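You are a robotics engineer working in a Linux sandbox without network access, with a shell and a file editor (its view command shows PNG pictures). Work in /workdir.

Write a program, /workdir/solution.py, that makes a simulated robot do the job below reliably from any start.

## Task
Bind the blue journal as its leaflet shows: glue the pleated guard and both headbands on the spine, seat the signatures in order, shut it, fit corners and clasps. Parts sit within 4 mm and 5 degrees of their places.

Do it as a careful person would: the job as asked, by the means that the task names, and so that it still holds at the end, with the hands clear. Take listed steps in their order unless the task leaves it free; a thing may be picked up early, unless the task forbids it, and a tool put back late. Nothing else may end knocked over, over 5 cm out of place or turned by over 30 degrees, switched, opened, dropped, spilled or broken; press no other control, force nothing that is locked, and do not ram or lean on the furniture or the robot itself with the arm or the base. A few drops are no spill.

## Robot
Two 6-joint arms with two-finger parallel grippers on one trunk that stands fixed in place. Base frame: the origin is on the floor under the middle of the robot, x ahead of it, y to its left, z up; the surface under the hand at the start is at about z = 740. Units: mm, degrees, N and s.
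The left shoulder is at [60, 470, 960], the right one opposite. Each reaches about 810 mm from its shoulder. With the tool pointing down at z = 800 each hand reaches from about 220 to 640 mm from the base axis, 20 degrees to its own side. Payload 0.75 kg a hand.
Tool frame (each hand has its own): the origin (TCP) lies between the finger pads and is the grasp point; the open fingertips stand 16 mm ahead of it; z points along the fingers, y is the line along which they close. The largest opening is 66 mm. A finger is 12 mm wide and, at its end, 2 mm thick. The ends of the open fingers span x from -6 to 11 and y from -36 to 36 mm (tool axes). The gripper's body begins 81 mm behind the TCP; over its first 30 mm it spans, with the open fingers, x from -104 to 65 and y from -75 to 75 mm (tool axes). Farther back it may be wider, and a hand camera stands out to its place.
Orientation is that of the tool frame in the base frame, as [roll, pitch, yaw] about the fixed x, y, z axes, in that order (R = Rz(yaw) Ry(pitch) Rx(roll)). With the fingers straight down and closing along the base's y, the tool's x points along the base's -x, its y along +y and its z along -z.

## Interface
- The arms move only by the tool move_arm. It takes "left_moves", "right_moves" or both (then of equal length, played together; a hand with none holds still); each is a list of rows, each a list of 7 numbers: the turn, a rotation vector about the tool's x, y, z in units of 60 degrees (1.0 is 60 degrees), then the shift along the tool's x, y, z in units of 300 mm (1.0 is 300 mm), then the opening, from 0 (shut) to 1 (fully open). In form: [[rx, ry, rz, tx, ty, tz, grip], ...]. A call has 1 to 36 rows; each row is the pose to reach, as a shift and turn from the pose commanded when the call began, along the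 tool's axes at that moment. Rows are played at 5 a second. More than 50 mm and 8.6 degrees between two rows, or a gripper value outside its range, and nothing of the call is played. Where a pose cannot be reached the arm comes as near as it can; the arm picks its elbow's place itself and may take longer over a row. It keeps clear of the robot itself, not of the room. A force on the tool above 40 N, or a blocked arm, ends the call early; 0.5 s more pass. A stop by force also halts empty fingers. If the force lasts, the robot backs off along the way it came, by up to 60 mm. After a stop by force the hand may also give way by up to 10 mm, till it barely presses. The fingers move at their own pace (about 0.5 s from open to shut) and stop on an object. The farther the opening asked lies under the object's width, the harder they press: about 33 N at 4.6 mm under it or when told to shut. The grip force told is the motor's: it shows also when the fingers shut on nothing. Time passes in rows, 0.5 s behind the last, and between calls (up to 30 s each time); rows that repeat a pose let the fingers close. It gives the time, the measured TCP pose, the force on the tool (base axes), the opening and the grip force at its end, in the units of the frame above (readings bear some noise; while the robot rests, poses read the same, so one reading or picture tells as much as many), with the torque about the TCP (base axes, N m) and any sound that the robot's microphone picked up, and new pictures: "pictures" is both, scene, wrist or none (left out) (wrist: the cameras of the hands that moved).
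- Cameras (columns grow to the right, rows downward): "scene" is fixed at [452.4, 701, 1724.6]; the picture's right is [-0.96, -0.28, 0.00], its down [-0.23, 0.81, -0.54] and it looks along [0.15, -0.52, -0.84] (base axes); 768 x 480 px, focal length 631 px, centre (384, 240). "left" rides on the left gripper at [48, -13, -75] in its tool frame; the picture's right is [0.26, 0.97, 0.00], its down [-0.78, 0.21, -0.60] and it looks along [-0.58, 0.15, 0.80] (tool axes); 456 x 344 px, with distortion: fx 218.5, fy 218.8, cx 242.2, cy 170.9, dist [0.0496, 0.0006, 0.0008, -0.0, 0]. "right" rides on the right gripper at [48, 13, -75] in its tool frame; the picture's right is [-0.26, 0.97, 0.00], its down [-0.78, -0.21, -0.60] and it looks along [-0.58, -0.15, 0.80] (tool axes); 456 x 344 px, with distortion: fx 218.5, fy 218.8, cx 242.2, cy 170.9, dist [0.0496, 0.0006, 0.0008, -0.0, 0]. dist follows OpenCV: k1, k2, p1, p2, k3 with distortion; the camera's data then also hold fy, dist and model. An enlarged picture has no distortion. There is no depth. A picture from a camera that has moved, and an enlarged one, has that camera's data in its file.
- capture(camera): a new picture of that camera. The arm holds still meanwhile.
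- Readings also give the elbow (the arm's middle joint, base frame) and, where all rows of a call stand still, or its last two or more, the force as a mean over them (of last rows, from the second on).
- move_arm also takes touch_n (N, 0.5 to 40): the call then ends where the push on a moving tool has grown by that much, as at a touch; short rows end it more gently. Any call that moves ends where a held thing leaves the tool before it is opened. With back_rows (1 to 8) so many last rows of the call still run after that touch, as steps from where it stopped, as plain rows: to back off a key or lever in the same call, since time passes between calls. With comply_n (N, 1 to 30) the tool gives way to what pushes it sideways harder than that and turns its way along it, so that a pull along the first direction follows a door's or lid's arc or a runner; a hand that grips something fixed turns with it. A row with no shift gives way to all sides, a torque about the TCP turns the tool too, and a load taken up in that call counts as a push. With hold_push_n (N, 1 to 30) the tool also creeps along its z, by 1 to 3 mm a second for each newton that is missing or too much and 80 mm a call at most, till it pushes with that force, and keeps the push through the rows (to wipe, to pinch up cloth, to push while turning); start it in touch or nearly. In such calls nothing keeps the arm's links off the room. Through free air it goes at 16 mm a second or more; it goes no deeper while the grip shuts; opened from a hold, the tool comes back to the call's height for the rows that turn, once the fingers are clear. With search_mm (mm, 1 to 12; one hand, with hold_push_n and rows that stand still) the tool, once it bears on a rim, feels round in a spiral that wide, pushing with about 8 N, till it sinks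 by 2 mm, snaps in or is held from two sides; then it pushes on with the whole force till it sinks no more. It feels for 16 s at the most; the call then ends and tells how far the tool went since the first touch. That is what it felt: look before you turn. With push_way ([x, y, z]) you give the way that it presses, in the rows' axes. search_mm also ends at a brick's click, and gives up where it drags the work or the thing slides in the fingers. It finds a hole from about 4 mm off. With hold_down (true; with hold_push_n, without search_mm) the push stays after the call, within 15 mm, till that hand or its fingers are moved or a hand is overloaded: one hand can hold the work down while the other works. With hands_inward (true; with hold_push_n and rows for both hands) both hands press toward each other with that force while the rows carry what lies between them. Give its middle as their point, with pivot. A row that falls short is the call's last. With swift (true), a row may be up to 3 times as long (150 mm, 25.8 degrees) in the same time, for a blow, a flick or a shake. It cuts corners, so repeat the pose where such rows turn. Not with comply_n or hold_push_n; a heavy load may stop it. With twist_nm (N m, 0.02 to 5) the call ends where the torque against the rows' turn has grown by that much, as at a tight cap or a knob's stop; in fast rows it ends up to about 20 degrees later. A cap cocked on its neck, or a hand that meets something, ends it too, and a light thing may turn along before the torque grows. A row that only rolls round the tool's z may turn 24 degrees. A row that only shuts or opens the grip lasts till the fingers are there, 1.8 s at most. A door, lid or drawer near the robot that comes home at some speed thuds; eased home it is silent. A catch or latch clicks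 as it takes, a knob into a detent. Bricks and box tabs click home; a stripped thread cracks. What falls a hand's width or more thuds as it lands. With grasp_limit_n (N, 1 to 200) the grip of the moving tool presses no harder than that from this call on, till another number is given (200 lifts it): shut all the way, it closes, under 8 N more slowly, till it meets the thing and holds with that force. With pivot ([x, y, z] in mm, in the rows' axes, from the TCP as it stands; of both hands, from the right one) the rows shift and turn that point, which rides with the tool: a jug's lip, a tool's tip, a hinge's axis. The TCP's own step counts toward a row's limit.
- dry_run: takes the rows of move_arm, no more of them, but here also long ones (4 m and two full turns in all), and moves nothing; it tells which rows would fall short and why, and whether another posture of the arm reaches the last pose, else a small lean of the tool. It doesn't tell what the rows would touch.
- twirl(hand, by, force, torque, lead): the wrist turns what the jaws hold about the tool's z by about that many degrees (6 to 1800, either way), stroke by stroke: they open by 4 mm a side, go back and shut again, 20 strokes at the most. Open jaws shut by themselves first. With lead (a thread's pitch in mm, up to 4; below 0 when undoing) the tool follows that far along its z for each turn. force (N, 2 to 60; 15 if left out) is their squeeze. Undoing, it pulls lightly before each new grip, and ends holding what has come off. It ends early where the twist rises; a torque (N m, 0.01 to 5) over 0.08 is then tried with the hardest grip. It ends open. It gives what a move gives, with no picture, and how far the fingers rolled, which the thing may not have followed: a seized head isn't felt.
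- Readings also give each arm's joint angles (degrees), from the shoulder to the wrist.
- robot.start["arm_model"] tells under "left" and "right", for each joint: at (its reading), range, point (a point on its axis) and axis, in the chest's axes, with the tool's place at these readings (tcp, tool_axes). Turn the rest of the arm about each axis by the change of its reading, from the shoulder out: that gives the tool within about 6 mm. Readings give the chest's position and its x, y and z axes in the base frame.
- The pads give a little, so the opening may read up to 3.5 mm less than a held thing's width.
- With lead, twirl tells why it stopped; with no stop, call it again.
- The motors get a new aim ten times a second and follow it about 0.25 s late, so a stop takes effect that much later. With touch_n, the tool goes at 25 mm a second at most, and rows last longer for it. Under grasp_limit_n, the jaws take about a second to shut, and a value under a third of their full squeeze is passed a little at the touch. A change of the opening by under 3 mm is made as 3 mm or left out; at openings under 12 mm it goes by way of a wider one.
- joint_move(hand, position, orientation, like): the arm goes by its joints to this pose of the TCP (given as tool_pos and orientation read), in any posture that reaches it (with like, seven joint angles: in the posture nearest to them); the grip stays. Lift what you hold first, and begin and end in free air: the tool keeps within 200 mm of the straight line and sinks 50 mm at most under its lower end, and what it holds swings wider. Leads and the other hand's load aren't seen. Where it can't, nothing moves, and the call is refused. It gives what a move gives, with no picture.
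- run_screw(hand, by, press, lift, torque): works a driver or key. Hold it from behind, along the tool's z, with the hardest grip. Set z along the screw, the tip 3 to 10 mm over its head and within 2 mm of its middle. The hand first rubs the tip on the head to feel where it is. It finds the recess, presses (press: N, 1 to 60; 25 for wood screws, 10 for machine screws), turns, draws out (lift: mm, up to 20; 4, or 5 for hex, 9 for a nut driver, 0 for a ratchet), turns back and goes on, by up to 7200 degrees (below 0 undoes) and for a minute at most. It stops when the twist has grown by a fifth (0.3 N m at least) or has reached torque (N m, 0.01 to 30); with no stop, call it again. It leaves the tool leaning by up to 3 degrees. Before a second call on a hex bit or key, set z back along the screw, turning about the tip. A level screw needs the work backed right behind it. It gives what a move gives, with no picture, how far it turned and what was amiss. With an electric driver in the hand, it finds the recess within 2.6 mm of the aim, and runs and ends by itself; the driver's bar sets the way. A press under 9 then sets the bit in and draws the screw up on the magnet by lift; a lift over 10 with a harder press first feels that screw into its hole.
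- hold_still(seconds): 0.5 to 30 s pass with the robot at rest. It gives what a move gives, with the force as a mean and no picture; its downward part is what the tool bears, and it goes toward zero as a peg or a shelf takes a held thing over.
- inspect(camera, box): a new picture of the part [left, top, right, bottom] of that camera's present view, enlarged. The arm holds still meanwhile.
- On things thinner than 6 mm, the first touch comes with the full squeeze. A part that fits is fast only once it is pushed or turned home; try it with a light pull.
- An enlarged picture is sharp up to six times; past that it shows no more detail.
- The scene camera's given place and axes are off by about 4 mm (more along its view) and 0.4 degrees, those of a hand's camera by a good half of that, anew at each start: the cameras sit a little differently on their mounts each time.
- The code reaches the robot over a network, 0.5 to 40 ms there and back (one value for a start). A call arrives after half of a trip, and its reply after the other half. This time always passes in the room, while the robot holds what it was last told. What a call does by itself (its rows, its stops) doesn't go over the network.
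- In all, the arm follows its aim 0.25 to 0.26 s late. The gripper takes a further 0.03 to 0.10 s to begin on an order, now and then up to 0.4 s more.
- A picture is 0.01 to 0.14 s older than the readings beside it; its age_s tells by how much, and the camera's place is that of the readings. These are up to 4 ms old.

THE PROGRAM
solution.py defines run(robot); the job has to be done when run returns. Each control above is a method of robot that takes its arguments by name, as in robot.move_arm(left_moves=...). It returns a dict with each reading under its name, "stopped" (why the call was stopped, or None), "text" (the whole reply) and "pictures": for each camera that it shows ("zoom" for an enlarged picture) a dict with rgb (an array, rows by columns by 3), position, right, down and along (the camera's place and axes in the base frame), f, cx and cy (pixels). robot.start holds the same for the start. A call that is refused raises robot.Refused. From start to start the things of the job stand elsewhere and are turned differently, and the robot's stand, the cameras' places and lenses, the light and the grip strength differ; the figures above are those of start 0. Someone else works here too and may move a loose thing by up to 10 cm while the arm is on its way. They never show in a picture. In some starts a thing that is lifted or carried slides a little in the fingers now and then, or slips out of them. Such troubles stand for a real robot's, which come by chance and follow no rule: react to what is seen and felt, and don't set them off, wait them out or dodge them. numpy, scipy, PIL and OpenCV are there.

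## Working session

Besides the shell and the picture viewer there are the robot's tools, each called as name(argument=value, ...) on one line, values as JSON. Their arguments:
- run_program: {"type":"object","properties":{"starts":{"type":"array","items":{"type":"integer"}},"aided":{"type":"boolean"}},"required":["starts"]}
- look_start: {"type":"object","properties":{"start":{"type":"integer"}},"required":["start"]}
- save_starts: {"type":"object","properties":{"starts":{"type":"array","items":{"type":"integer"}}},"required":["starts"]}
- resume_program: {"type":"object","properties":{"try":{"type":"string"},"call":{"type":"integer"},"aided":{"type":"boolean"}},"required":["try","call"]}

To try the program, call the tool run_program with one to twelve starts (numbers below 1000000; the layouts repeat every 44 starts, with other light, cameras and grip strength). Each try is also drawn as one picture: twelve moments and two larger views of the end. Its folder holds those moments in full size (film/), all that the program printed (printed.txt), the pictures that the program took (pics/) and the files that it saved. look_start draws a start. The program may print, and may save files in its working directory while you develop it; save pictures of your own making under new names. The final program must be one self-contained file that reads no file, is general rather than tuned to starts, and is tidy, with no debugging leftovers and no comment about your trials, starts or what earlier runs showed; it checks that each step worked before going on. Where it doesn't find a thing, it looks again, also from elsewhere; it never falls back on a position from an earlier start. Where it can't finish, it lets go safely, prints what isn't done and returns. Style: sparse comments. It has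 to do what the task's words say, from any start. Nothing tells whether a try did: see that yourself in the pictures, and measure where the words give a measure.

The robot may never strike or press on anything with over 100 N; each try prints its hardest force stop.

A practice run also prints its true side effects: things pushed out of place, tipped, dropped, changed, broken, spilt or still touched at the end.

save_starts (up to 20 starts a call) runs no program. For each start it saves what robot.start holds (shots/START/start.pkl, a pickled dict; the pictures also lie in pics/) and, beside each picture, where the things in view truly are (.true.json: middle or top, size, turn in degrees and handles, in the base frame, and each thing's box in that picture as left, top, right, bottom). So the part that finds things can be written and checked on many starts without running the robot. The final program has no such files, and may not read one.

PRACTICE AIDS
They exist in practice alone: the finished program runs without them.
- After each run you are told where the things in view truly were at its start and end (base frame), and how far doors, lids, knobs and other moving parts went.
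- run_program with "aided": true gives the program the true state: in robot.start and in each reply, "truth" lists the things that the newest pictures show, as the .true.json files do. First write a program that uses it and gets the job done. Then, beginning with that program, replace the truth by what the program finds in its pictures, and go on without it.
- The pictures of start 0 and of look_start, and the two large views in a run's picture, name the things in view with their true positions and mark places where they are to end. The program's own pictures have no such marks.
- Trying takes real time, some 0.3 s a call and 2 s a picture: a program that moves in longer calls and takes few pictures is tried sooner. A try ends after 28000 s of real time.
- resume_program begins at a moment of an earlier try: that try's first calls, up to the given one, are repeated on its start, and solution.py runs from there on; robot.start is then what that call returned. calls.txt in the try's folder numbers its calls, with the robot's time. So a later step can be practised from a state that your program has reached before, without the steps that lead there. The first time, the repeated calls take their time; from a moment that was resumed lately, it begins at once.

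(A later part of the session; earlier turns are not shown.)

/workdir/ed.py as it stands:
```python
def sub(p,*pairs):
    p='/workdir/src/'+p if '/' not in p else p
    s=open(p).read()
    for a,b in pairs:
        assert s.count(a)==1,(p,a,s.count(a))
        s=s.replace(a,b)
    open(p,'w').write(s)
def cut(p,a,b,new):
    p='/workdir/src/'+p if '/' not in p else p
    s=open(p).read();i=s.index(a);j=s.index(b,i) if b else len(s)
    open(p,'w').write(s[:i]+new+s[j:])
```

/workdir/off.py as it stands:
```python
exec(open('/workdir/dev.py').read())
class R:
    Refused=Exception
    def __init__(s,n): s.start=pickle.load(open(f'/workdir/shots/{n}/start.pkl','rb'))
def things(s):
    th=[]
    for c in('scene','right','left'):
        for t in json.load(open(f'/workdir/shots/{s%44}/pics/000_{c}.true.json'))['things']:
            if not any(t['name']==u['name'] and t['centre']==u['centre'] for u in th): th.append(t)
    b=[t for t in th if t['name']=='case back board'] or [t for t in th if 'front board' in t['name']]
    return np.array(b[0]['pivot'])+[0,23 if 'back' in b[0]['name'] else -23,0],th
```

```bash
cd /workdir
./lg 3 '.' 170 | grep -v '^  look' | grep -v '^  T ' | head -150
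```

```text
== 0 finding the binding board call 0 clock 0 cpu 0
  board share=0.85 p=[550.7 12.8 774.0] yaw=0.20
  board share=0.85 p=[550.7 12.8 774.0] yaw=0.21
  rack slots=[2.0 0.0 4.0 1.0 3.0] cost=[0.4 0.2 0.2 0.5 0.5] next=[1.2 0.9 0.8 1.1 1.1]
== 1 tidying the parts call 19 clock 13 cpu 3
  lead 3 0.72 [40.4 -178.2] pleated guard [38.5 -180.4 -16.4] y101 T0
  lead 4 0.50 [19.7 -259.4] headband [17.9 -261.0 -18.0] y135 T0
  lead 5 0.63 [-26.5 -378.6] headband [-28.2 -379.2 -19.3] y20 T1
  lead 6 0.33 [231.1 -403.8] clasp [240.5 -406.0 -22.2] y174 T0
  lead 7 0.42 [-86.1 -212.5] clasp [-96.9 -200.6 -14.1] y94 T0
  second 9 0.55 [-28.2 -379.2] headband [-28.2 -378.8 -18.2] y20 T2
  second 11 0.49 [17.9 -261.0] headband [18.4 -260.9 -18.0] y135 T0
  second 13 0.48 [-96.9 -200.6] clasp [-94.6 -199.8 -14.2] y94 T0
  lead 15 0.74 [-143.0 -198.5] clasp [-144.8 -200.2 -14.2] y85 T0
  parts pleated guard [38.5 -180.4 -16.4] y101 T0; headband [-28.2 -378.8 -18.2] y20 T2; headband [18.4 -260.9 -18.0] y135 T0; clasp [-94.6 -199.8 -14.2] y94 T0; clasp [-
== 2 laying out guard and headbands call 40 clock 40 cpu 13
  drag miss=[-0.4 0.4 0.0 0.0 0.0 0.0] p=[435.4 -54.4 774.0]
  plan what=pleated guard n=205.00 cost=2.50 awk=1.76 slants=[5.0 5.0] at=[0.0 0.0 9.0] open=57.40
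  plan what=headband n=628.00 cost=9.49 awk=1.82 slants=[18.9 20.0] at=[4.0 0.0 13.0] open=56.00
  plan what=headband n=435.00 cost=12.44 awk=2.25 slants=[20.0 20.0] at=[-4.0 0.0 15.0] open=56.00
  plan what=headband n=1192.00 cost=3.23 awk=1.85 slants=[9.0 10.0] at=[-2.0 0.0 10.0] open=56.00
  plan what=headband n=915.00 cost=3.11 awk=1.68 slants=[10.0 10.0] at=[2.0 0.0 10.0] open=56.00
== 3 gluing call 78 clock 91 cpu 18
  plan what=glue bottle n=3248.00 cost=3.43 awk=2.14 slants=[20.0 20.0] at=[0.0 0.0 70.0] open=54.00
  take miss=[-0.1 -0.0 -0.4 0.1 0.0 -0.2] end=[0.0 -0.7 0.8 -0.1 0.0 -0.1] up=8.00 gap=32.50
  bring miss=[0.0 0.1 0.3 -0.0 0.1 -0.0]
  glue pieces=[39.1 41.7 39.9 37.6 30.4] bare=1.18
  glue pieces=[37.6 41.3 42.9 38.1 31.9] bare=1.23
  glue pieces=[13.2] bare=4.66
  glue pieces=[18.0] bare=3.62
  >> 189 move_arm stopped in row 4 (right hand): the force on the tool changed by as much as was asked; the commanded pose now lies on the row's line, as far along as the
  lower miss=[-0.1 -0.3 1.1 0.1 0.1 -0.2]
== 4 the pleated guard call 191 clock 241 cpu 27
  plan what=pleated guard n=205.00 cost=2.52 awk=1.78 slants=[5.0 5.0] at=[0.0 0.0 9.0] open=57.40
  take miss=[0.7 -0.3 0.6 -0.1 0.0 0.0] end=[0.9 0.1 1.3 -0.2 -0.2 -0.3] up=8.00 gap=36.80
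  bring miss=[0.2 -0.0 0.0 0.2 0.1 -0.2]
  >> 230 move_arm stopped in row 3 (right hand): the force on the tool changed by as much as was asked; the commanded pose now lies on the row's line, as far along as the
  lower miss=[0.1 -0.1 -1.5 -0.3 -0.2 0.1]
  fitted what=pleated guard share=0.69 mm=1.26 degrees=2.97
== 5 a headband call 236 clock 290 cpu 32
  plan what=headband n=626.00 cost=9.23 awk=1.80 slants=[18.9 20.0] at=[4.0 0.0 15.0] open=56.00
  plan what=headband n=445.00 cost=11.03 awk=1.80 slants=[15.0 15.0] at=[-4.0 0.0 15.0] open=56.00
  take miss=[0.2 0.5 -0.1 0.2 -0.1 -0.1] end=[0.0 -0.4 0.6 -0.0 -0.0 -0.1] up=8.00 gap=35.00
  STRAYED what=pleated guard was=0.59 now=0.70
  bring miss=[-0.1 -0.4 -0.3 0.1 -0.1 0.1]
  >> 274 move_arm stopped in row 3 (right hand): the force on the tool changed by as much as was asked; the commanded pose now lies on the row's line, as far along as the
  lower miss=[-0.2 -0.7 0.7 -0.2 0.1 -0.0]
  fitted what=headband share=0.66 mm=2.49 degrees=2.05
== 6 a headband call 280 clock 342 cpu 39
  plan what=headband n=934.00 cost=3.17 awk=1.82 slants=[10.0 10.0] at=[2.0 0.0 10.0] open=56.00
  take miss=[0.3 -0.5 0.2 0.3 0.2 -0.0] end=[1.2 -0.4 1.5 0.0 -0.2 -0.6] up=16.00 gap=34.60
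  bring miss=[0.2 0.2 0.2 -0.0 0.2 0.1]
  >> 319 move_arm stopped in row 3 (right hand): the force on the tool changed by as much as was asked; the commanded pose now lies on the row's line, as far along as the
  lower miss=[0.6 -0.3 0.2 -0.1 0.1 -0.1]
  fitted what=headband share=0.70 mm=1.15 degrees=1.55
== 7 the red signature call 325 clock 390 cpu 46
  drag miss=[0.5 0.9 0.0 0.0 0.0 -0.0] p=[436.2 55.6 774.0]
  plan what=red signature n=108.00 cost=1.40 awk=1.12 slants=[0.0 2.1] at=[-48.0 0.0 100.0] open=24.80
  take miss=[0.1 -0.1 -0.4 -0.1 0.1 0.1] end=[-0.2 -0.0 0.5 -0.0 0.1 0.2] up=8.00 gap=3.80
  bring miss=[-0.2 -0.6 0.2 -0.1 -0.0 0.2]
  seat miss=[0.2 -0.9 2.2 -0.2 -0.4 -0.2]
  seated share=0.74 mm=1.03 degrees=0.58 d=[0.7 0.3 -0.9 0.5 -0.3 -0.2]
== 8 the yellow signature call 420 clock 505 cpu 52
  plan what=yellow signature n=88.00 cost=1.88 awk=1.78 slants=[10.0 8.1] at=[-24.0 0.0 100.0] open=24.80
  take miss=[-0.3 0.4 -0.8 0.2 0.0 0.1] end=[-0.1 -1.2 0.9 0.0 0.0 -0.2] up=8.00 gap=3.80
  bring miss=[-0.5 -0.3 -0.0 -0.1 -0.2 0.1]
  seat miss=[1.6 0.1 2.0 0.1 -0.1 0.0]
  seated share=0.77 mm=1.13 degrees=0.48 d=[0.3 -0.1 -1.0 0.2 0.1 -0.4]
== 9 the green signature call 467 clock 558 cpu 58
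  plan what=green signature n=32.00 cost=2.87 awk=2.60 slants=[15.0 13.1] at=[0.0 0.0 100.0] open=24.80
  take miss=[0.2 0.5 -0.2 0.1 -0.1 0.1] end=[0.2 0.3 0.9 -0.2 0.0 -0.2] up=8.00 gap=3.80
  bring miss=[-0.1 0.0 0.4 -0.2 0.0 0.1]
  seat miss=[0.7 0.5 0.7 0.1 -0.0 -0.0]
  seated share=0.71 mm=1.34 degrees=0.89 d=[-1.0 -0.3 -1.2 0.1 0.6 -0.7]
== 10 the blue signature call 521 clock 617 cpu 62
  plan what=blue signature n=73.00 cost=3.11 awk=2.50 slants=[15.0 17.0] at=[24.0 0.0 100.0] open=24.80
  take miss=[-0.1 0.1 -0.0 0.1 0.1 -0.2] end=[0.2 0.2 0.9 -0.0 -0.2 0.0] up=8.00 gap=3.80
  bring miss=[0.0 0.4 0.0 -0.1 -0.3 -0.1]
  seat miss=[-0.0 -0.5 0.3 -0.0 -0.3 -0.1]
  seated share=0.73 mm=1.15 degrees=1.32 d=[-0.9 -1.8 -0.6 -1.1 0.4 -0.5]
== 11 the purple signature call 571 clock 672 cpu 68
  plan what=purple signature n=43.00 cost=4.53 awk=3.22 slants=[20.0 22.0] at=[48.0 0.0 100.0] open=24.80
  take miss=[0.5 0.7 0.6 -0.1 -0.0 0.1] end=[0.3 -0.4 0.3 -0.1 0.0 0.1] up=8.00 gap=3.80
  bring miss=[-0.2 -0.8 0.6 -0.1 -0.3 -0.0]
  seat miss=[-0.7 1.0 -0.6 0.2 -0.2 -0.0]
  seated share=0.80 mm=1.17 degrees=1.29 d=[-0.8 0.0 -0.9 -0.0 0.0 -1.3]
== 12 shutting the front board call 619 clock 730 cpu 75
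  shut manner=[0.0 0.0 40.0 0.0] cost=2.48
  cover share=0.84 angle=-0.15
  cover share=0.84 angle=90.98
== 13 shutting the back board call 639 clock 764 cpu 77
  drag miss=[-0.2 -0.4 0.0 0.0 0.0 -0.0] p=[435.5 -55.1 774.0]
  shut manner=[0.0 0.0 35.0 180.0] cost=2.45
  cover share=0.77 angle=-0.21
  cover share=0.86 angle=91.39
== 14 a clasp call 690 clock 842 cpu 80
  plan what=clasp n=43.00 cost=3.29 awk=1.81 slants=[20.0 20.0] at=[0.0 0.0 -6.0] open=66.00
  plan what=clasp n=44.00 cost=3.29 awk=1.71 slants=[20.0 20.0] at=[0.0 0.0 -6.0] open=66.00
  take miss=[0.2 -0.4 0.2 -0.1 -0.1 0.0] end=[-0.2 -0.0 0.0 -0.0 -0.1 0.2] up=16.00 gap=57.70
  bring miss=[0.3 -0.4 -0.6 -0.1 -0.2 0.1]
  lower miss=[0.6 0.3 -0.4 0.2 -0.4 -0.2]
  fitted what=clasp share=0.79 mm=0.74 degrees=0.71
== 15 a clasp call 738 clock 900 cpu 85
  plan what=clasp n=57.00 cost=2.46 awk=1.36 slants=[10.0 10.0] at=[0.0 0.0 -6.0] open=66.00
  take miss=[0.5 0.2 -0.3 0.1 -0.1 -0.0] end=[-0.1 0.3 0.5 0.0 -0.2 0.1] up=16.00 gap=57.70
  bring miss=[0.5 -0.1 1.9 -0.1 -0.0 0.0]
  lower miss=[0.9 0.6 -0.1 -0.0 -0.1 -0.4]
  fitted what=clasp share=0.83 mm=1.12 degrees=1.04
== 16 a corner call 793 clock 972 cpu 89
  plan what=corner n=15.00 cost=8.43 awk=3.03 slants=[35.0 35.1] at=[-8.0 0.0 -5.0] open=27.20
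  plan what=corner n=9.00 cost=11.10 awk=7.00 slants=[40.0 40.1] at=[-8.0 0.0 -5.0] open=27.20
  plan what=corner n=8.00 cost=8.43 awk=2.98 slants=[35.0 35.1] at=[-8.0 0.0 -5.0] open=27.20
  plan what=corner n=5.00 cost=12.43 awk=8.33 slants=[40.0 40.1] at=[-8.0 0.0 -5.0] open=27.20
  take miss=[-0.5 0.1 0.0 -0.3 -0.1 0.4] end=[1.6 -0.5 0.7 -0.1 -0.5 0.1] up=8.00 gap=6.60
  bring miss=[0.5 0.1 -0.4 0.1 0.0 -0.1]
  lower miss=[1.1 -0.7 -1.6 0.0 -0.2 -0.0]
  loc 234 right 0.59 [0.0 0.0 0.4 0.0 -0.0 -0.0]
  fitted what=corner share=0.76 mm=1.64 degrees=0.67
== 17 a corner call 841 clock 1034 cpu 95
  plan what=corner n=31.00 cost=3.44 awk=1.27 slants=[10.0 10.2] at=[-8.0 0.0 -5.0] open=27.20
  plan what=corner n=13.00 cost=4.31 awk=2.65 slants=[0.0 1.5] at=[-8.0 0.0 -5.0] open=27.20
  plan what=corner n=20.00 cost=3.53 awk=1.46 slants=[5.0 5.3] at=[-8.0 0.0 -5.0] open=27.20
  take miss=[0.0 -0.3 -0.1 -0.0 0.2 -0.0] end=[-0.0 -0.3 -0.1 -0.3 0.1 -0.2] up=8.00 gap=6.60
  loc 242 right 0.62 [-0.8 0.3 0.1 -0.1 -0.2 -0.1]
  bring miss=[-0.0 0.1 -0.2 0.1 0.1 -0.2]
  lower miss=[-0.1 1.1 -0.9 0.1 -0.3 -0.0]
  fitted what=corner share=0.72 mm=0.81 degrees=1.95
== 18 a corner call 885 clock 1093 cpu 100
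  plan what=corner n=19.00 cost=3.74 awk=1.88 slants=[5.0 5.2] at=[-8.0 0.0 -5.0] open=27.20
  plan what=corner n=22.00 cost=3.30 awk=1.43 slants=[5.0 5.4] at=[-8.0 0.0 -5.0] open=27.20
  take miss=[-0.4 -0.0 -0.3 -0.2 0.1 -0.0] end=[0.3 -0.2 0.7 -0.1 -0.1 -0.0] up=8.00 gap=6.60
  bring miss=[-0.1 -0.0 0.4 0.2 0.1 0.3]
  >> 924 move_arm stopped in row 9 (right hand): the force on the tool changed by as much as was asked; the commanded pose now lies on the row's line, as far along as the
  lower miss=[0.2 0.2 -0.6 -0.1 -0.1 -0.3]
  fitted what=corner share=0.76 mm=1.48 degrees=1.76
== 19 a corner call 931 clock 1154 cpu 104
  plan what=corner n=11.00 cost=5.98 awk=1.91 slants=[25.0 25.2] at=[-8.0 0.0 -5.0] open=27.20
  take miss=[-0.1 -0.2 -0.3 -0.0 0.2 -0.1] end=[1.2 -0.4 0.7 -0.2 -0.3 -0.1] up=8.00 gap=6.60
  bring miss=[0.1 -0.4 -0.4 0.1 0.0 -0.2]
  lower miss=[0.8 -0.6 0.3 0.1 -0.1 -0.4]
  fitted what=corner share=0.73 mm=1.91 degrees=0.63
  drag miss=[0.4 -2.9 -0.0 0.0 0.0 0.1] p=[551.1 9.9 774.0]
The journal is bound.
== end clock 1282 cpu 110
```

View /workdir/runs/033_start3/film.png

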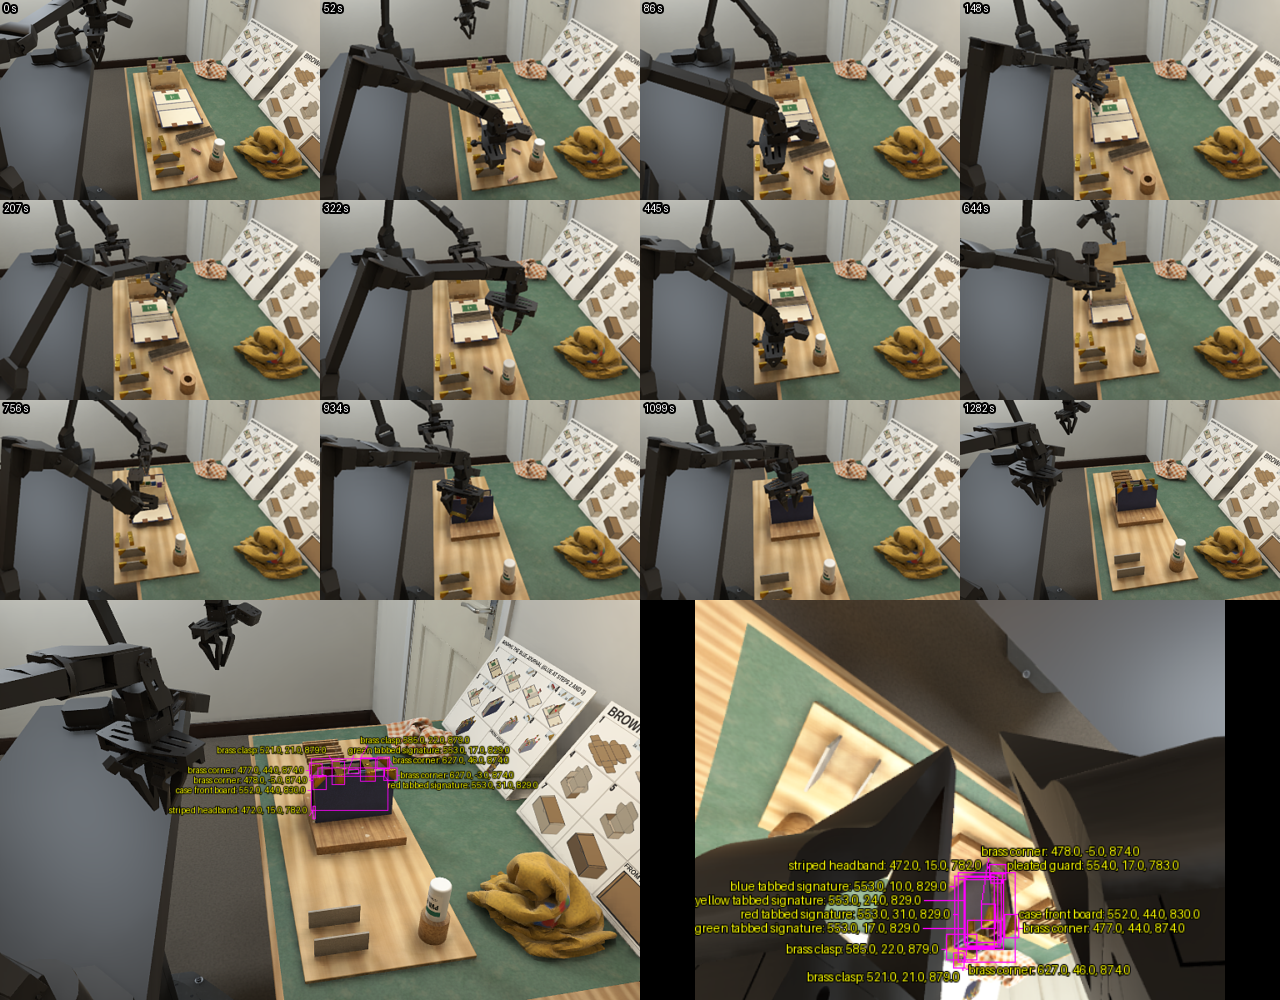

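```bash
cd /workdir; wc -l src/*.py dbg.py; cat build.sh; nproc; free -g
```

```text
    81 src/a_geom.py
   400 src/b_fit.py
    80 src/c_models.py
    45 src/d_kin.py
   270 src/e_hand.py
   239 src/f_bench.py
   178 src/g_find.py
   244 src/h_grasp.py
   372 src/i_job.py
    96 dbg.py
  2005 total
#!/bin/bash
cd /workdir; cat src/[a-y]_*.py "$@" > solution.py; python3 -m py_compile solution.py
2
               total        used        free      shared  buff/cache   available
Mem:               3           0           3           0           0           3
Swap:              0           0           0
```

```bash
cd /workdir; cat src/a_geom.py src/b_fit.py
```

```text
from collections import namedtuple
from functools import partial
from itertools import product

import cv2
import numpy as np
from scipy.optimize import linear_sum_assignment
from scipy.spatial import ConvexHull, cKDTree
from scipy.spatial.transform import Rotation

X, Y, Z = np.eye(3)
DOWN = np.diag([-1.0, 1.0, -1.0])


def rot(v):
    return cv2.Rodrigues(np.radians(np.asarray(v, float)))[0]


def rotvec(R):
    return Rotation.from_matrix(R).as_rotvec(degrees=True)


def pose(p=(0, 0, 0), R=None):
    T = np.eye(4)
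    T[:3, 3] = p
    if R is not None:
        T[:3, :3] = R
    return T


def above(T, height):
    return pose(height * Z) @ T


def inv(T):
    return pose(-T[:3, :3].T @ T[:3, 3], T[:3, :3].T)


def apply(T, p):
    return np.asarray(p, float) @ T[:3, :3].T + T[:3, 3]


def unit(v):
    return v / (np.linalg.norm(v, axis=-1, keepdims=True) + 1e-12)


def nudge(T, d):
    """T shifted by d[:3] (mm) and turned about its own origin by d[3:] (degrees), both in base axes."""
    return pose(T[:3, 3] + d[:3], rot(d[3:]) @ T[:3, :3])


def gap_between(A, B):
    """The nudge that takes B to A."""
    return np.r_[A[:3, 3] - B[:3, 3], rotvec(A[:3, :3] @ B[:3, :3].T)]


def heading(T):
    return np.degrees(np.arctan2(T[1, 0] - T[0, 1], T[0, 0] + T[1, 1]))


def spread(mm, deg):
    return np.diag(np.r_[np.broadcast_to(mm, 3), np.broadcast_to(deg, 3)].astype(float) ** 2)


def turned(cov, R):
    both = np.kron(np.eye(2), R)
    return both @ cov @ both.T


def lever(r):
    """How points at r from an origin move with a nudge."""
    r = np.radians(np.asarray(r, float))
    J = np.zeros(r.shape[:-1] + (3, 6))
    J[..., :3] = np.eye(3)
    J[..., 3], J[..., 4], J[..., 5] = np.cross(X, r), np.cross(Y, r), np.cross(Z, r)
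    return J


def carry(r):
    """How a nudge of one frame shows in a frame fixed to it at r."""
    return np.vstack([lever(r), np.eye(6)[3:]])


# ---------------------------------------------------------------- matching models to pictures

COLOUR = dict(cream=(232, 210, 180), lining=(215, 195, 170), navy=(58, 56, 95), brown=(140, 85, 58),
              green=(70, 125, 75), wood=(205, 160, 105), block=(190, 135, 85), mat=(85, 110, 85),
              grey=(115, 105, 95), steel=(135, 125, 115), brass=(205, 150, 35), black=(28, 25, 22),
              paper=(190, 165, 125), stripe=(200, 125, 115), cloth=(165, 145, 125), white=(225, 215, 205),
              cork=(165, 110, 65), red=(165, 45, 45), yellow=(195, 160, 45), blue=(45, 85, 150),
              purple=(90, 50, 130), ink=(120, 105, 90))
STUFF = list(COLOUR)
TONE = np.array([[1 / 3, 1 / 3, 1 / 3], [0.6, 0.6, -1.2], [1.3, -1.3, 0]], np.float32)


def tone(rgb):
    """Log brightness, yellowness and redness."""
    return np.log(np.asarray(rgb, np.float32) + 14) @ TONE.T


STUFF_TONE = tone(list(COLOUR.values()))


class Shape:
    """A union of convex solids, each given as (points, stuff[, weight of its edges])."""

    def __init__(self, solids, step=0.5):
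        planes, pts, dirs, order, weight, probes = [], [], [], [], [], []
        for solid in solids:
            corners, w = np.asarray(solid[0], float), solid[2] if len(solid) > 2 else 1.0
            hull = ConvexHull(corners)
            eq = hull.equations
            planes.append(eq[np.unique(eq.round(3) + 0.0, axis=0, return_index=True)[1]])
            for i, (tri, beside) in enumerate(zip(hull.simplices, hull.neighbors)):
                for k, j in enumerate(beside):
                    if j > i and eq[i, :3] @ eq[j, :3] < 0.999:
                        a, b = corners[np.delete(tri, k)]
                        length = np.linalg.norm(b - a)
                        probes.append(np.linspace(a, b, int(length / 2.5) + 2))
                        n = max(int(length / step), 1) if w else 0
                        pts.append(a + np.outer((np.arange(n) + 0.5) / max(n, 1), b - a))
                        dirs.append(np.tile((b - a) / max(n, 1), (n, 1)))
                        order.append(np.arange(n) - n // 2)
                        weight.append(np.full(n, w))
        most = max(map(len, planes))
        self.planes = np.array([np.vstack([p] + [p[:1]] * (most - len(p))) for p in planes], np.float32)
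        self.stuff = np.array([STUFF.index(s[1]) for s in solids])
        self.corners = np.vstack([s[0] for s in solids])
        self.low, self.high = self.corners.min(0), self.corners.max(0)
        self.boxes = np.array([(np.min(s[0], 0), np.max(s[0], 0)) for s in solids])
        self.pts, self.dirs, self.order, self.weight, self.probes = map(np.concatenate, (pts, dirs, order, weight, probes))
        self.middle, self.radius = (self.low + self.high) / 2, np.linalg.norm(self.high - self.low) / 2

    def distance(self, p, most):
        """How near the nearest of the points comes, up to most; below 0 it is inside."""
        p = p[((p > self.low - most) & (p < self.high + most)).all(1)]
        for planes, (low, high) in zip(self.planes, self.boxes) if len(p) else ():
            outside = np.maximum(low - p, p - high)
            near = outside.max(1) < most
            if near.any():
                d = (p[near] @ planes[:, :3].T + planes[:, 3]).max(1)
                most = min(most, np.where(d > 0, np.maximum(d, np.linalg.norm(outside[near].clip(0), axis=1)), d).min())
        return most

    def cast(self, eye, rays):
        """Distance, normal and stuff of the first hit of each ray."""
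        depth, normal, stuff = np.full(len(rays), np.inf), np.zeros((len(rays), 3)), np.full(len(rays), -1)
        safe = np.where(np.abs(rays) < 1e-9, 1e-9, rays)
        a, b = (self.low - 0.1 - eye) / safe, (self.high + 0.1 - eye) / safe
        near = np.flatnonzero(np.maximum(a, b).min(1) > np.maximum(np.minimum(a, b).max(1), 0))
        if len(near):
            faces = self.planes.transpose(1, 0, 2)
            slope = faces[..., :3] @ rays[near].T.astype(np.float32) + np.float32(1e-12)
            t = -(faces[..., :3] @ eye + faces[..., 3]).astype(np.float32)[..., None] / slope
            entry = np.where(slope < 0, t, -np.inf)
            first = entry.max(0)
            first[(first > np.where(slope > 0, t, np.inf).min(0)) | (first < 0)] = np.inf
            k, i = first.argmin(0), np.arange(len(near))
            depth[near], stuff[near] = first[k, i], self.stuff[k]
            normal[near] = self.planes[k, entry[:, k, i].argmax(0), :3]
        return depth, normal, stuff


class Frame:
    """Something with a pose: its own, or one relative to a parent."""

    def __init__(self, T=None, parent=None):
        self.parent, self.local = parent, np.eye(4)
        if T is not None:
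            self.T = T

    @property
    def T(self):
        return self.local if self.parent is None else self.parent.T @ self.local

    @T.setter
    def T(self, T):
        self.local = T if self.parent is None else inv(self.parent.T) @ T

    @property
    def p(self):
        return self.T[:3, 3]

    @property
    def R(self):
        return self.T[:3, :3]

    def attach(self, parent):
        T = self.T
        self.parent = parent
        self.T = T

    def rides(self, other):
        return self is other or (self.parent is not None and self.parent.rides(other))


class Body(Frame):
    def __init__(self, name, shape, T=None, parent=None):
        super().__init__(T, parent)
        self.name, self.shape = name, shape
        # How unsure its pose is, in the parent's axes, and how much that grows from one look to the next.
        self.cov = self.play = None
        # Where it was taken from, on the binding board.
        self.origin = None

    @property
    def corners(self):
        return apply(self.T, self.shape.corners)

    @property
    def middle(self):
        return apply(self.T, self.shape.middle)


def clearance(these, those, most=25.0):
    """The least distance between two lists of (shape, pose), up to most."""
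    for a, A in these:
        back = inv(A)
        for b, B in those:
            D = back @ B
            centre = apply(D, b.middle)
            if np.linalg.norm(np.maximum(a.low - centre, centre - a.high).clip(0)) < b.radius + most:
                most = b.distance(apply(inv(D), a.probes), most)
                most = a.distance(apply(D, b.probes), most) if b is not TABLE else most
            if most < -1:
                return most
    return most


class View:
    """A picture without distortion, taken from a camera frame."""

    def __init__(self, picture, camera):
        self.camera, self.f = camera, picture['f']
        self.centre = np.array([picture['cx'], picture['cy']]) - 0.5
        self.rgb = np.ascontiguousarray(picture['rgb'])
        self.size = np.array(self.rgb.shape[1::-1])
        self.smooth = cv2.GaussianBlur(self.rgb.astype(np.float32), (0, 0), 0.8)
        self.maps = {}

    def project(self, p):
        v = apply(inv(self.camera.T), p)
        return self.centre + self.f * v[..., :2] / np.maximum(v[..., 2:], 1e-3), v[..., 2]

    def rays(self, uv):
        xy = (np.asarray(uv, float) - self.centre) / self.f
        return unit(np.concatenate([xy, np.ones_like(xy[..., :1])], -1)) @ self.camera.R.T

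    def on_plane(self, uv, z):
        d = self.rays(uv)
        return self.camera.p + d * (z - self.camera.p[2]) / d[..., 2:]

    def inside(self, uv, margin=0):
        return ((uv >= margin) & (uv <= self.size - 1 - margin)).all(-1)

    def sample(self, uv):
        uv = uv.astype(np.float32)
        return cv2.remap(self.smooth, uv[..., 0], uv[..., 1], cv2.INTER_LINEAR, borderMode=cv2.BORDER_REPLICATE)

    def cast(self, bodies, uv):
        rays, n = self.rays(uv), len(uv)
        depth, normal, stuff, owner = np.full(n, np.inf), np.zeros((n, 3)), np.full(n, -1), np.full(n, -1)
        for i, body in enumerate(bodies):
            T = body.T
            d, m, s = body.shape.cast(apply(inv(T), self.camera.p), rays @ T[:3, :3])
            hit = d < depth
            depth[hit], normal[hit], stuff[hit], owner[hit] = d[hit], m[hit] @ T[:3, :3].T, s[hit], i
        return depth, normal, stuff, owner

    def motion(self, p, body, frame):
        """How the picture of a body's points moves with a nudge of the frame."""
        sign = float(body.rides(frame)) - float(self.camera.rides(frame))
        if not sign:
            return np.zeros((len(p), 2, 6))
        R = self.camera.R
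        v = (p - self.camera.p) @ R
        flow = (R.T[:2] - v[:, :2, None] / v[:, 2:, None] * R[:, 2]) * (self.f / v[:, 2, None, None])
        return sign * flow @ lever(p - frame.p)

    def response(self, direction, change, blur):
        """A half-size map of how near each pixel is to an edge of that direction and change of tone."""
        if 'slope' not in self.maps:
            small = tone(cv2.resize(self.smooth, tuple(self.size // 2), interpolation=cv2.INTER_AREA))
            self.maps['slope'] = [cv2.Scharr(small, -1, a, 1 - a, scale=1 / 16) for a in (1, 0)]
        key = (direction, change)
        if key not in self.maps:
            gx, gy = self.maps['slope']
            c, s = np.float32(np.cos(direction * np.pi / 8)), np.float32(np.sin(direction * np.pi / 8))
            self.maps[key] = edge_score(c * gx + s * gy, c * gy - s * gx, unit(np.float32(change)) * 0.9)
        if key + (blur,) not in self.maps:
            wide = cv2.dilate(self.maps[key], np.ones((2 * (blur // 2) + 1,) * 2, np.uint8))
            self.maps[key + (blur,)] = cv2.GaussianBlur(wide, (0, 0), 0.4 + blur / 2)
        return self.maps[key + (blur,)]


def edge_score(across, along, change):
    """0 to 1 for gradients of tone; change is the expected direction, as long as it is certain."""
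    a2, b2 = np.einsum('...i,...i', across, across), np.einsum('...i,...i', along, along)
    a = np.sqrt(a2) + 1e-6
    sure = np.sqrt(np.einsum('...i,...i', change, change)) + 1e-6
    agree = np.clip(np.einsum('...i,...i', across, change) / (a * sure) * 1.2 + 0.25, 0, 1)
    return (a2 / (a2 + 0.015) * (a2 / (a2 + 2 * b2 + 1e-6)) * (1 - sure + sure * agree)).astype(np.float32)


class Edges:
    """Points on the edges of a body that a view should show."""

    def __init__(self, view, body, world, most=260, margin=4):
        self.view, self.body = view, body
        shape, T = body.shape, body.T
        p = apply(T, shape.pts)
        uv, z = view.project(p)
        i = np.flatnonzero((z > 20) & view.inside(uv, margin))
        step = view.project(p[i] + shape.dirs[i] @ T[:3, :3].T)[0] - uv[i]
        length = np.linalg.norm(step, axis=1) + 1e-6
        self.spacing = max(3.0, length.sum() / (4 * most))
        keep = shape.order[i] % np.maximum(np.round(self.spacing / length), 1) == 0
        i, normal = i[keep], unit(step[keep])[:, ::-1] * [1, -1]
        far = np.linalg.norm(p[i] - view.camera.p, axis=1)
        keep = view.cast([body], uv[i])[0] > far - 0.25
        i, normal, far = i[keep], normal[keep], far[keep]
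        bodies = [body] + [b for b in world if b is not body]
        hits = view.cast(bodies, np.vstack([uv[i] - 1.3 * normal, uv[i] + 1.3 * normal]))
        depth, faces, stuff, owner = (a.reshape((2, len(i)) + a.shape[1:]) for a in hits)
        depth = np.minimum(depth, 1e4)
        crease = np.einsum('ij,ij->i', faces[0], faces[1]) < 0.8
        jump = np.abs(depth[0] - depth[1]) > 3 + 12 * far / view.f
        differs = stuff[0] != stuff[1]
        hidden = ((owner > 0) & (depth < far - 0.5 - 3 * far / view.f)).any(0)
        keep = (crease | jump | differs) & ~hidden & (owner == 0).any(0)
        tones = STUFF_TONE[stuff] + np.log(0.62 + 0.38 * np.maximum(faces[..., 2], -0.3))[..., None] * X
        change = np.where((stuff >= 0).all(0)[:, None], tones[1] - tones[0], 0)
        black = stuff == STUFF.index('black')
        shiny = (stuff == STUFF.index('brass')).any(0) & ~black.any(0)
        change[shiny, 0] *= 0.2
        change[black[0] ^ black[1]] = np.where(black[0], 2.0, -2.0)[black[0] ^ black[1], None] * X
        size = np.linalg.norm(change, axis=1, keepdims=True)
        keep &= ~black.all(0)
        i = i[keep]
        self.local, self.normal = shape.pts[i], normal[keep]
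        self.change = (unit(change) * np.clip((size - 0.3) / 0.4, 0, np.where(shiny, 0.5, 0.95)[:, None]))[keep].astype(np.float32)
        self.weight = shape.weight[i] * np.where(differs, 1, 0.5)[keep]
        self.telling = self.weight * (0.3 + np.linalg.norm(self.change, axis=1))
        self.n, self.kinds = len(i), None

    def points(self):
        return apply(self.body.T, self.local)

    def tally(self, u, v, blur):
        """The summed edge response of the points, for each column of their places u, v in the picture."""
        if self.kinds is None:
            turn = np.round(np.arctan2(self.normal[:, 1], self.normal[:, 0]) * 8 / np.pi).astype(int) % 16
            sure = np.linalg.norm(self.change, axis=1, keepdims=True) > 0.45
            change = (np.round(1.2 * unit(self.change)) * sure * np.where(turn < 8, 1, -1)[:, None]).astype(int)
            self.kinds = np.unique(np.c_[turn % 8, change], axis=0, return_inverse=True)
        score = 0
        for k, kind in enumerate(self.kinds[0]):
            mine = self.kinds[1].ravel() == k
            chart = self.view.response(kind[0], tuple(kind[1:]), int(np.clip(blur / 2, 1, 6)))
            x, y = (np.float32(a[mine]) / 2 - 0.25 for a in (u, v))
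            score = score + self.telling[mine] @ cv2.remap(chart, x, y, cv2.INTER_NEAREST, borderValue=0.2)
        return score

    def measure(self, reach):
        """Finds the likeliest edges along each normal."""
        view, t = self.view, np.arange(-reach - 2, reach + 3)
        self.uv = view.project(self.points())[0]
        line = self.uv[:, None] + t[:, None] * self.normal[:, None]
        side = 1.5 * (self.normal[:, ::-1] * [1, -1])[:, None]
        a, mid, b = (view.sample(line + k * side) for k in (-1, 0, 1))
        rgb = (a + mid + b) / 3
        across = (rgb[:, 2:] - rgb[:, :-2]) / (rgb[:, 1:-1] + 14) @ TONE.T
        along = ((b - a) / (rgb + 14))[:, 1:-1] @ TONE.T / 1.5
        score = edge_score(1.6 * across, 1.6 * along, self.change[:, None]) * view.inside(line[:, 1:-1], 1)
        level = cv2.blur(rgb, (7, 1))[:, 1:-1]
        steep = np.linalg.norm((rgb[:, 2:] - rgb[:, :-2]) / (level.mean(-1, keepdims=True) + 200) @ TONE.T, axis=-1)
        lo, top, hi = steep[:, :-2], steep[:, 1:-1], steep[:, 2:]
        score = np.where((top >= lo) & (top > hi), score[:, 1:-1], 0)
        place = t[2:-2] + np.clip(0.5 * (hi - lo) / np.maximum(2 * top - lo - hi, 1e-9), -0.5, 0.5)
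        best = np.argsort(-score, 1)[:, :6]
        self.place, self.score = np.take_along_axis(place, best, 1), np.take_along_axis(score, best, 1)

    def match(self, width):
        """Offsets to the measured edges and how far each is to be trusted."""
        moved = np.einsum('ij,ij->i', self.view.project(self.points())[0] - self.uv, self.normal)
        off = self.place - moved[:, None]
        w = self.score ** 2 * np.exp(-0.5 * (off / width) ** 2)
        total = w.sum(1)
        return (w * off).sum(1) / (total + 1e-9), total / (total + 0.08)


def outline(views, bodies, world, most=260, margin=4):
    found = (Edges(v, b, world, most, margin) for v in views for b in bodies)
    return [e for e in found if e.n > 2]


def search(views, bodies, world, frame, cov, tries=1500, rounds=4):
    """Moves the frame, within cov, to where the edges of the bodies lie on edges in the views."""
    rng = np.random.default_rng(0)
    parts = [(e, e.view.project(e.points())[0], e.view.motion(e.points(), e.body, frame)) for e in outline(views, bodies, world, 130)]
    parts = [(e, np.float32(uv[..., None]), np.float32(J)) for e, uv, J in parts if J.any()]
    if not parts:
        return 0.0
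    total = sum(e.telling.sum() for e, _, _ in parts)
    precision = np.linalg.inv(cov + 1e-9 * np.eye(6))
    root = np.linalg.cholesky(cov + 1e-9 * np.eye(6))
    seeds = np.zeros((1, 6))
    for k in range(rounds):
        scale = 0.42 ** k
        d = seeds[rng.integers(len(seeds), size=tries)] + scale * rng.normal(size=(tries, 6)) @ root.T
        d[:len(seeds)] = seeds
        score = -0.004 * np.einsum('ij,jk,ik->i', d, precision, d)
        for e, uv, J in parts:
            at = uv + (J.reshape(-1, 6) @ np.float32(d.T)).reshape(-1, 2, tries)
            score += e.tally(at[:, 0], at[:, 1], 0.22 * scale * np.sqrt(((J @ root) ** 2).sum((1, 2)).mean())) / total
        seeds = d[np.argsort(-score)[:30 if k == 0 else 10]]
    frame.T = nudge(frame.T, seeds[0])
    return score.max()


def scan(view, bodies, world, frame, radius, step, yaws):
    """Tries the frame at each place of a level grid and each turn; gives (score, pose) of the best place for each turn."""
    start, found = frame.T, []
    grid = np.array([(x, y, 0) for x, y in product(np.arange(-radius, radius + 1, step), repeat=2) if np.hypot(x, y) <= radius])
    shifts = np.float32(grid @ view.camera.R)
    blur = 0.8 * step * view.f / np.linalg.norm(frame.p - view.camera.p)
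    for yaw in yaws:
        frame.T = nudge(start, np.r_[0, 0, 0, yaw * Z])
        score, total = np.zeros(len(grid)), 1e-6
        for e in outline([view], bodies, world, 110):
            v = np.float32(apply(inv(view.camera.T), e.points()))[:, None] + shifts
            u, w = (view.centre[k] + view.f * v[..., k] / np.maximum(v[..., 2], 1) for k in (0, 1))
            score += e.tally(u, w, blur)
            total += e.telling.sum()
        found.append((score.max() / total, pose(grid[score.argmax()]) @ frame.T))
    frame.T = start
    return sorted(found, key=lambda option: -option[0])


def refine(views, bodies, world, priors, widths=(4, 2, 1.2), noise=0.7):
    """Fits the frames in priors {frame: (pose, covariance)}; gives their covariances and the edges found."""
    frames = list(priors)
    means = [T if f.parent is None else inv(f.parent.T) @ T for f, (T, _) in priors.items()]
    base = np.zeros((6 * len(frames),) * 2)
    for k, f in enumerate(frames):
        base[6 * k:6 * k + 6, 6 * k:6 * k + 6] = np.linalg.inv(priors[f][1] + 1e-8 * np.eye(6))
    info, edges = base, []
    for stage, width in enumerate(widths):
        if stage != 1 or width > 2.5:
            edges = outline(views, bodies, world)
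            for e in edges:
                e.measure(int(2.5 * width + 3))
        for _ in range(4):
            pull = [gap_between(T if f.parent is None else f.parent.T @ T, f.T) for f, T in zip(frames, means)]
            info, push = base.copy(), base @ np.concatenate(pull)
            for e in edges:
                off, trust = e.match(width)
                p = e.points()
                J = np.hstack([np.einsum('ij,ijk->ik', e.normal, e.view.motion(p, e.body, f)) for f in frames])
                w = trust * e.weight * min(e.spacing / 25, 1) / max(noise, width / 2) ** 2
                info += J.T @ (J * w[:, None])
                push += J.T @ (w * off)
            step = np.linalg.solve(info, push).reshape(-1, 6)
            for f, d in zip(frames, step):
                f.T = nudge(f.T, d)
    cov = np.linalg.inv(info)
    return Fit({f: cov[6 * k:6 * k + 6, 6 * k:6 * k + 6] for k, f in enumerate(frames)}, views, edges)


class Fit:
    def __init__(self, cov, views, edges):
        self.cov, self.views, self.edges = cov, views, edges
        self.lengths = np.array([(e.weight @ e.match(1.0)[1] * e.spacing, e.weight.sum() * e.spacing) for e in edges]).reshape(-1, 2)

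    def length(self, thing=None):
        """Pixels of edge that were found and that were expected, of a thing with all that rides on it, or of everything."""
        return self.lengths[[thing is None or e.body.rides(thing) for e in self.edges]].sum(0)

    def share(self, thing=None):
        found, expected = self.length(thing)
        return found / (expected + 1e-9)
```

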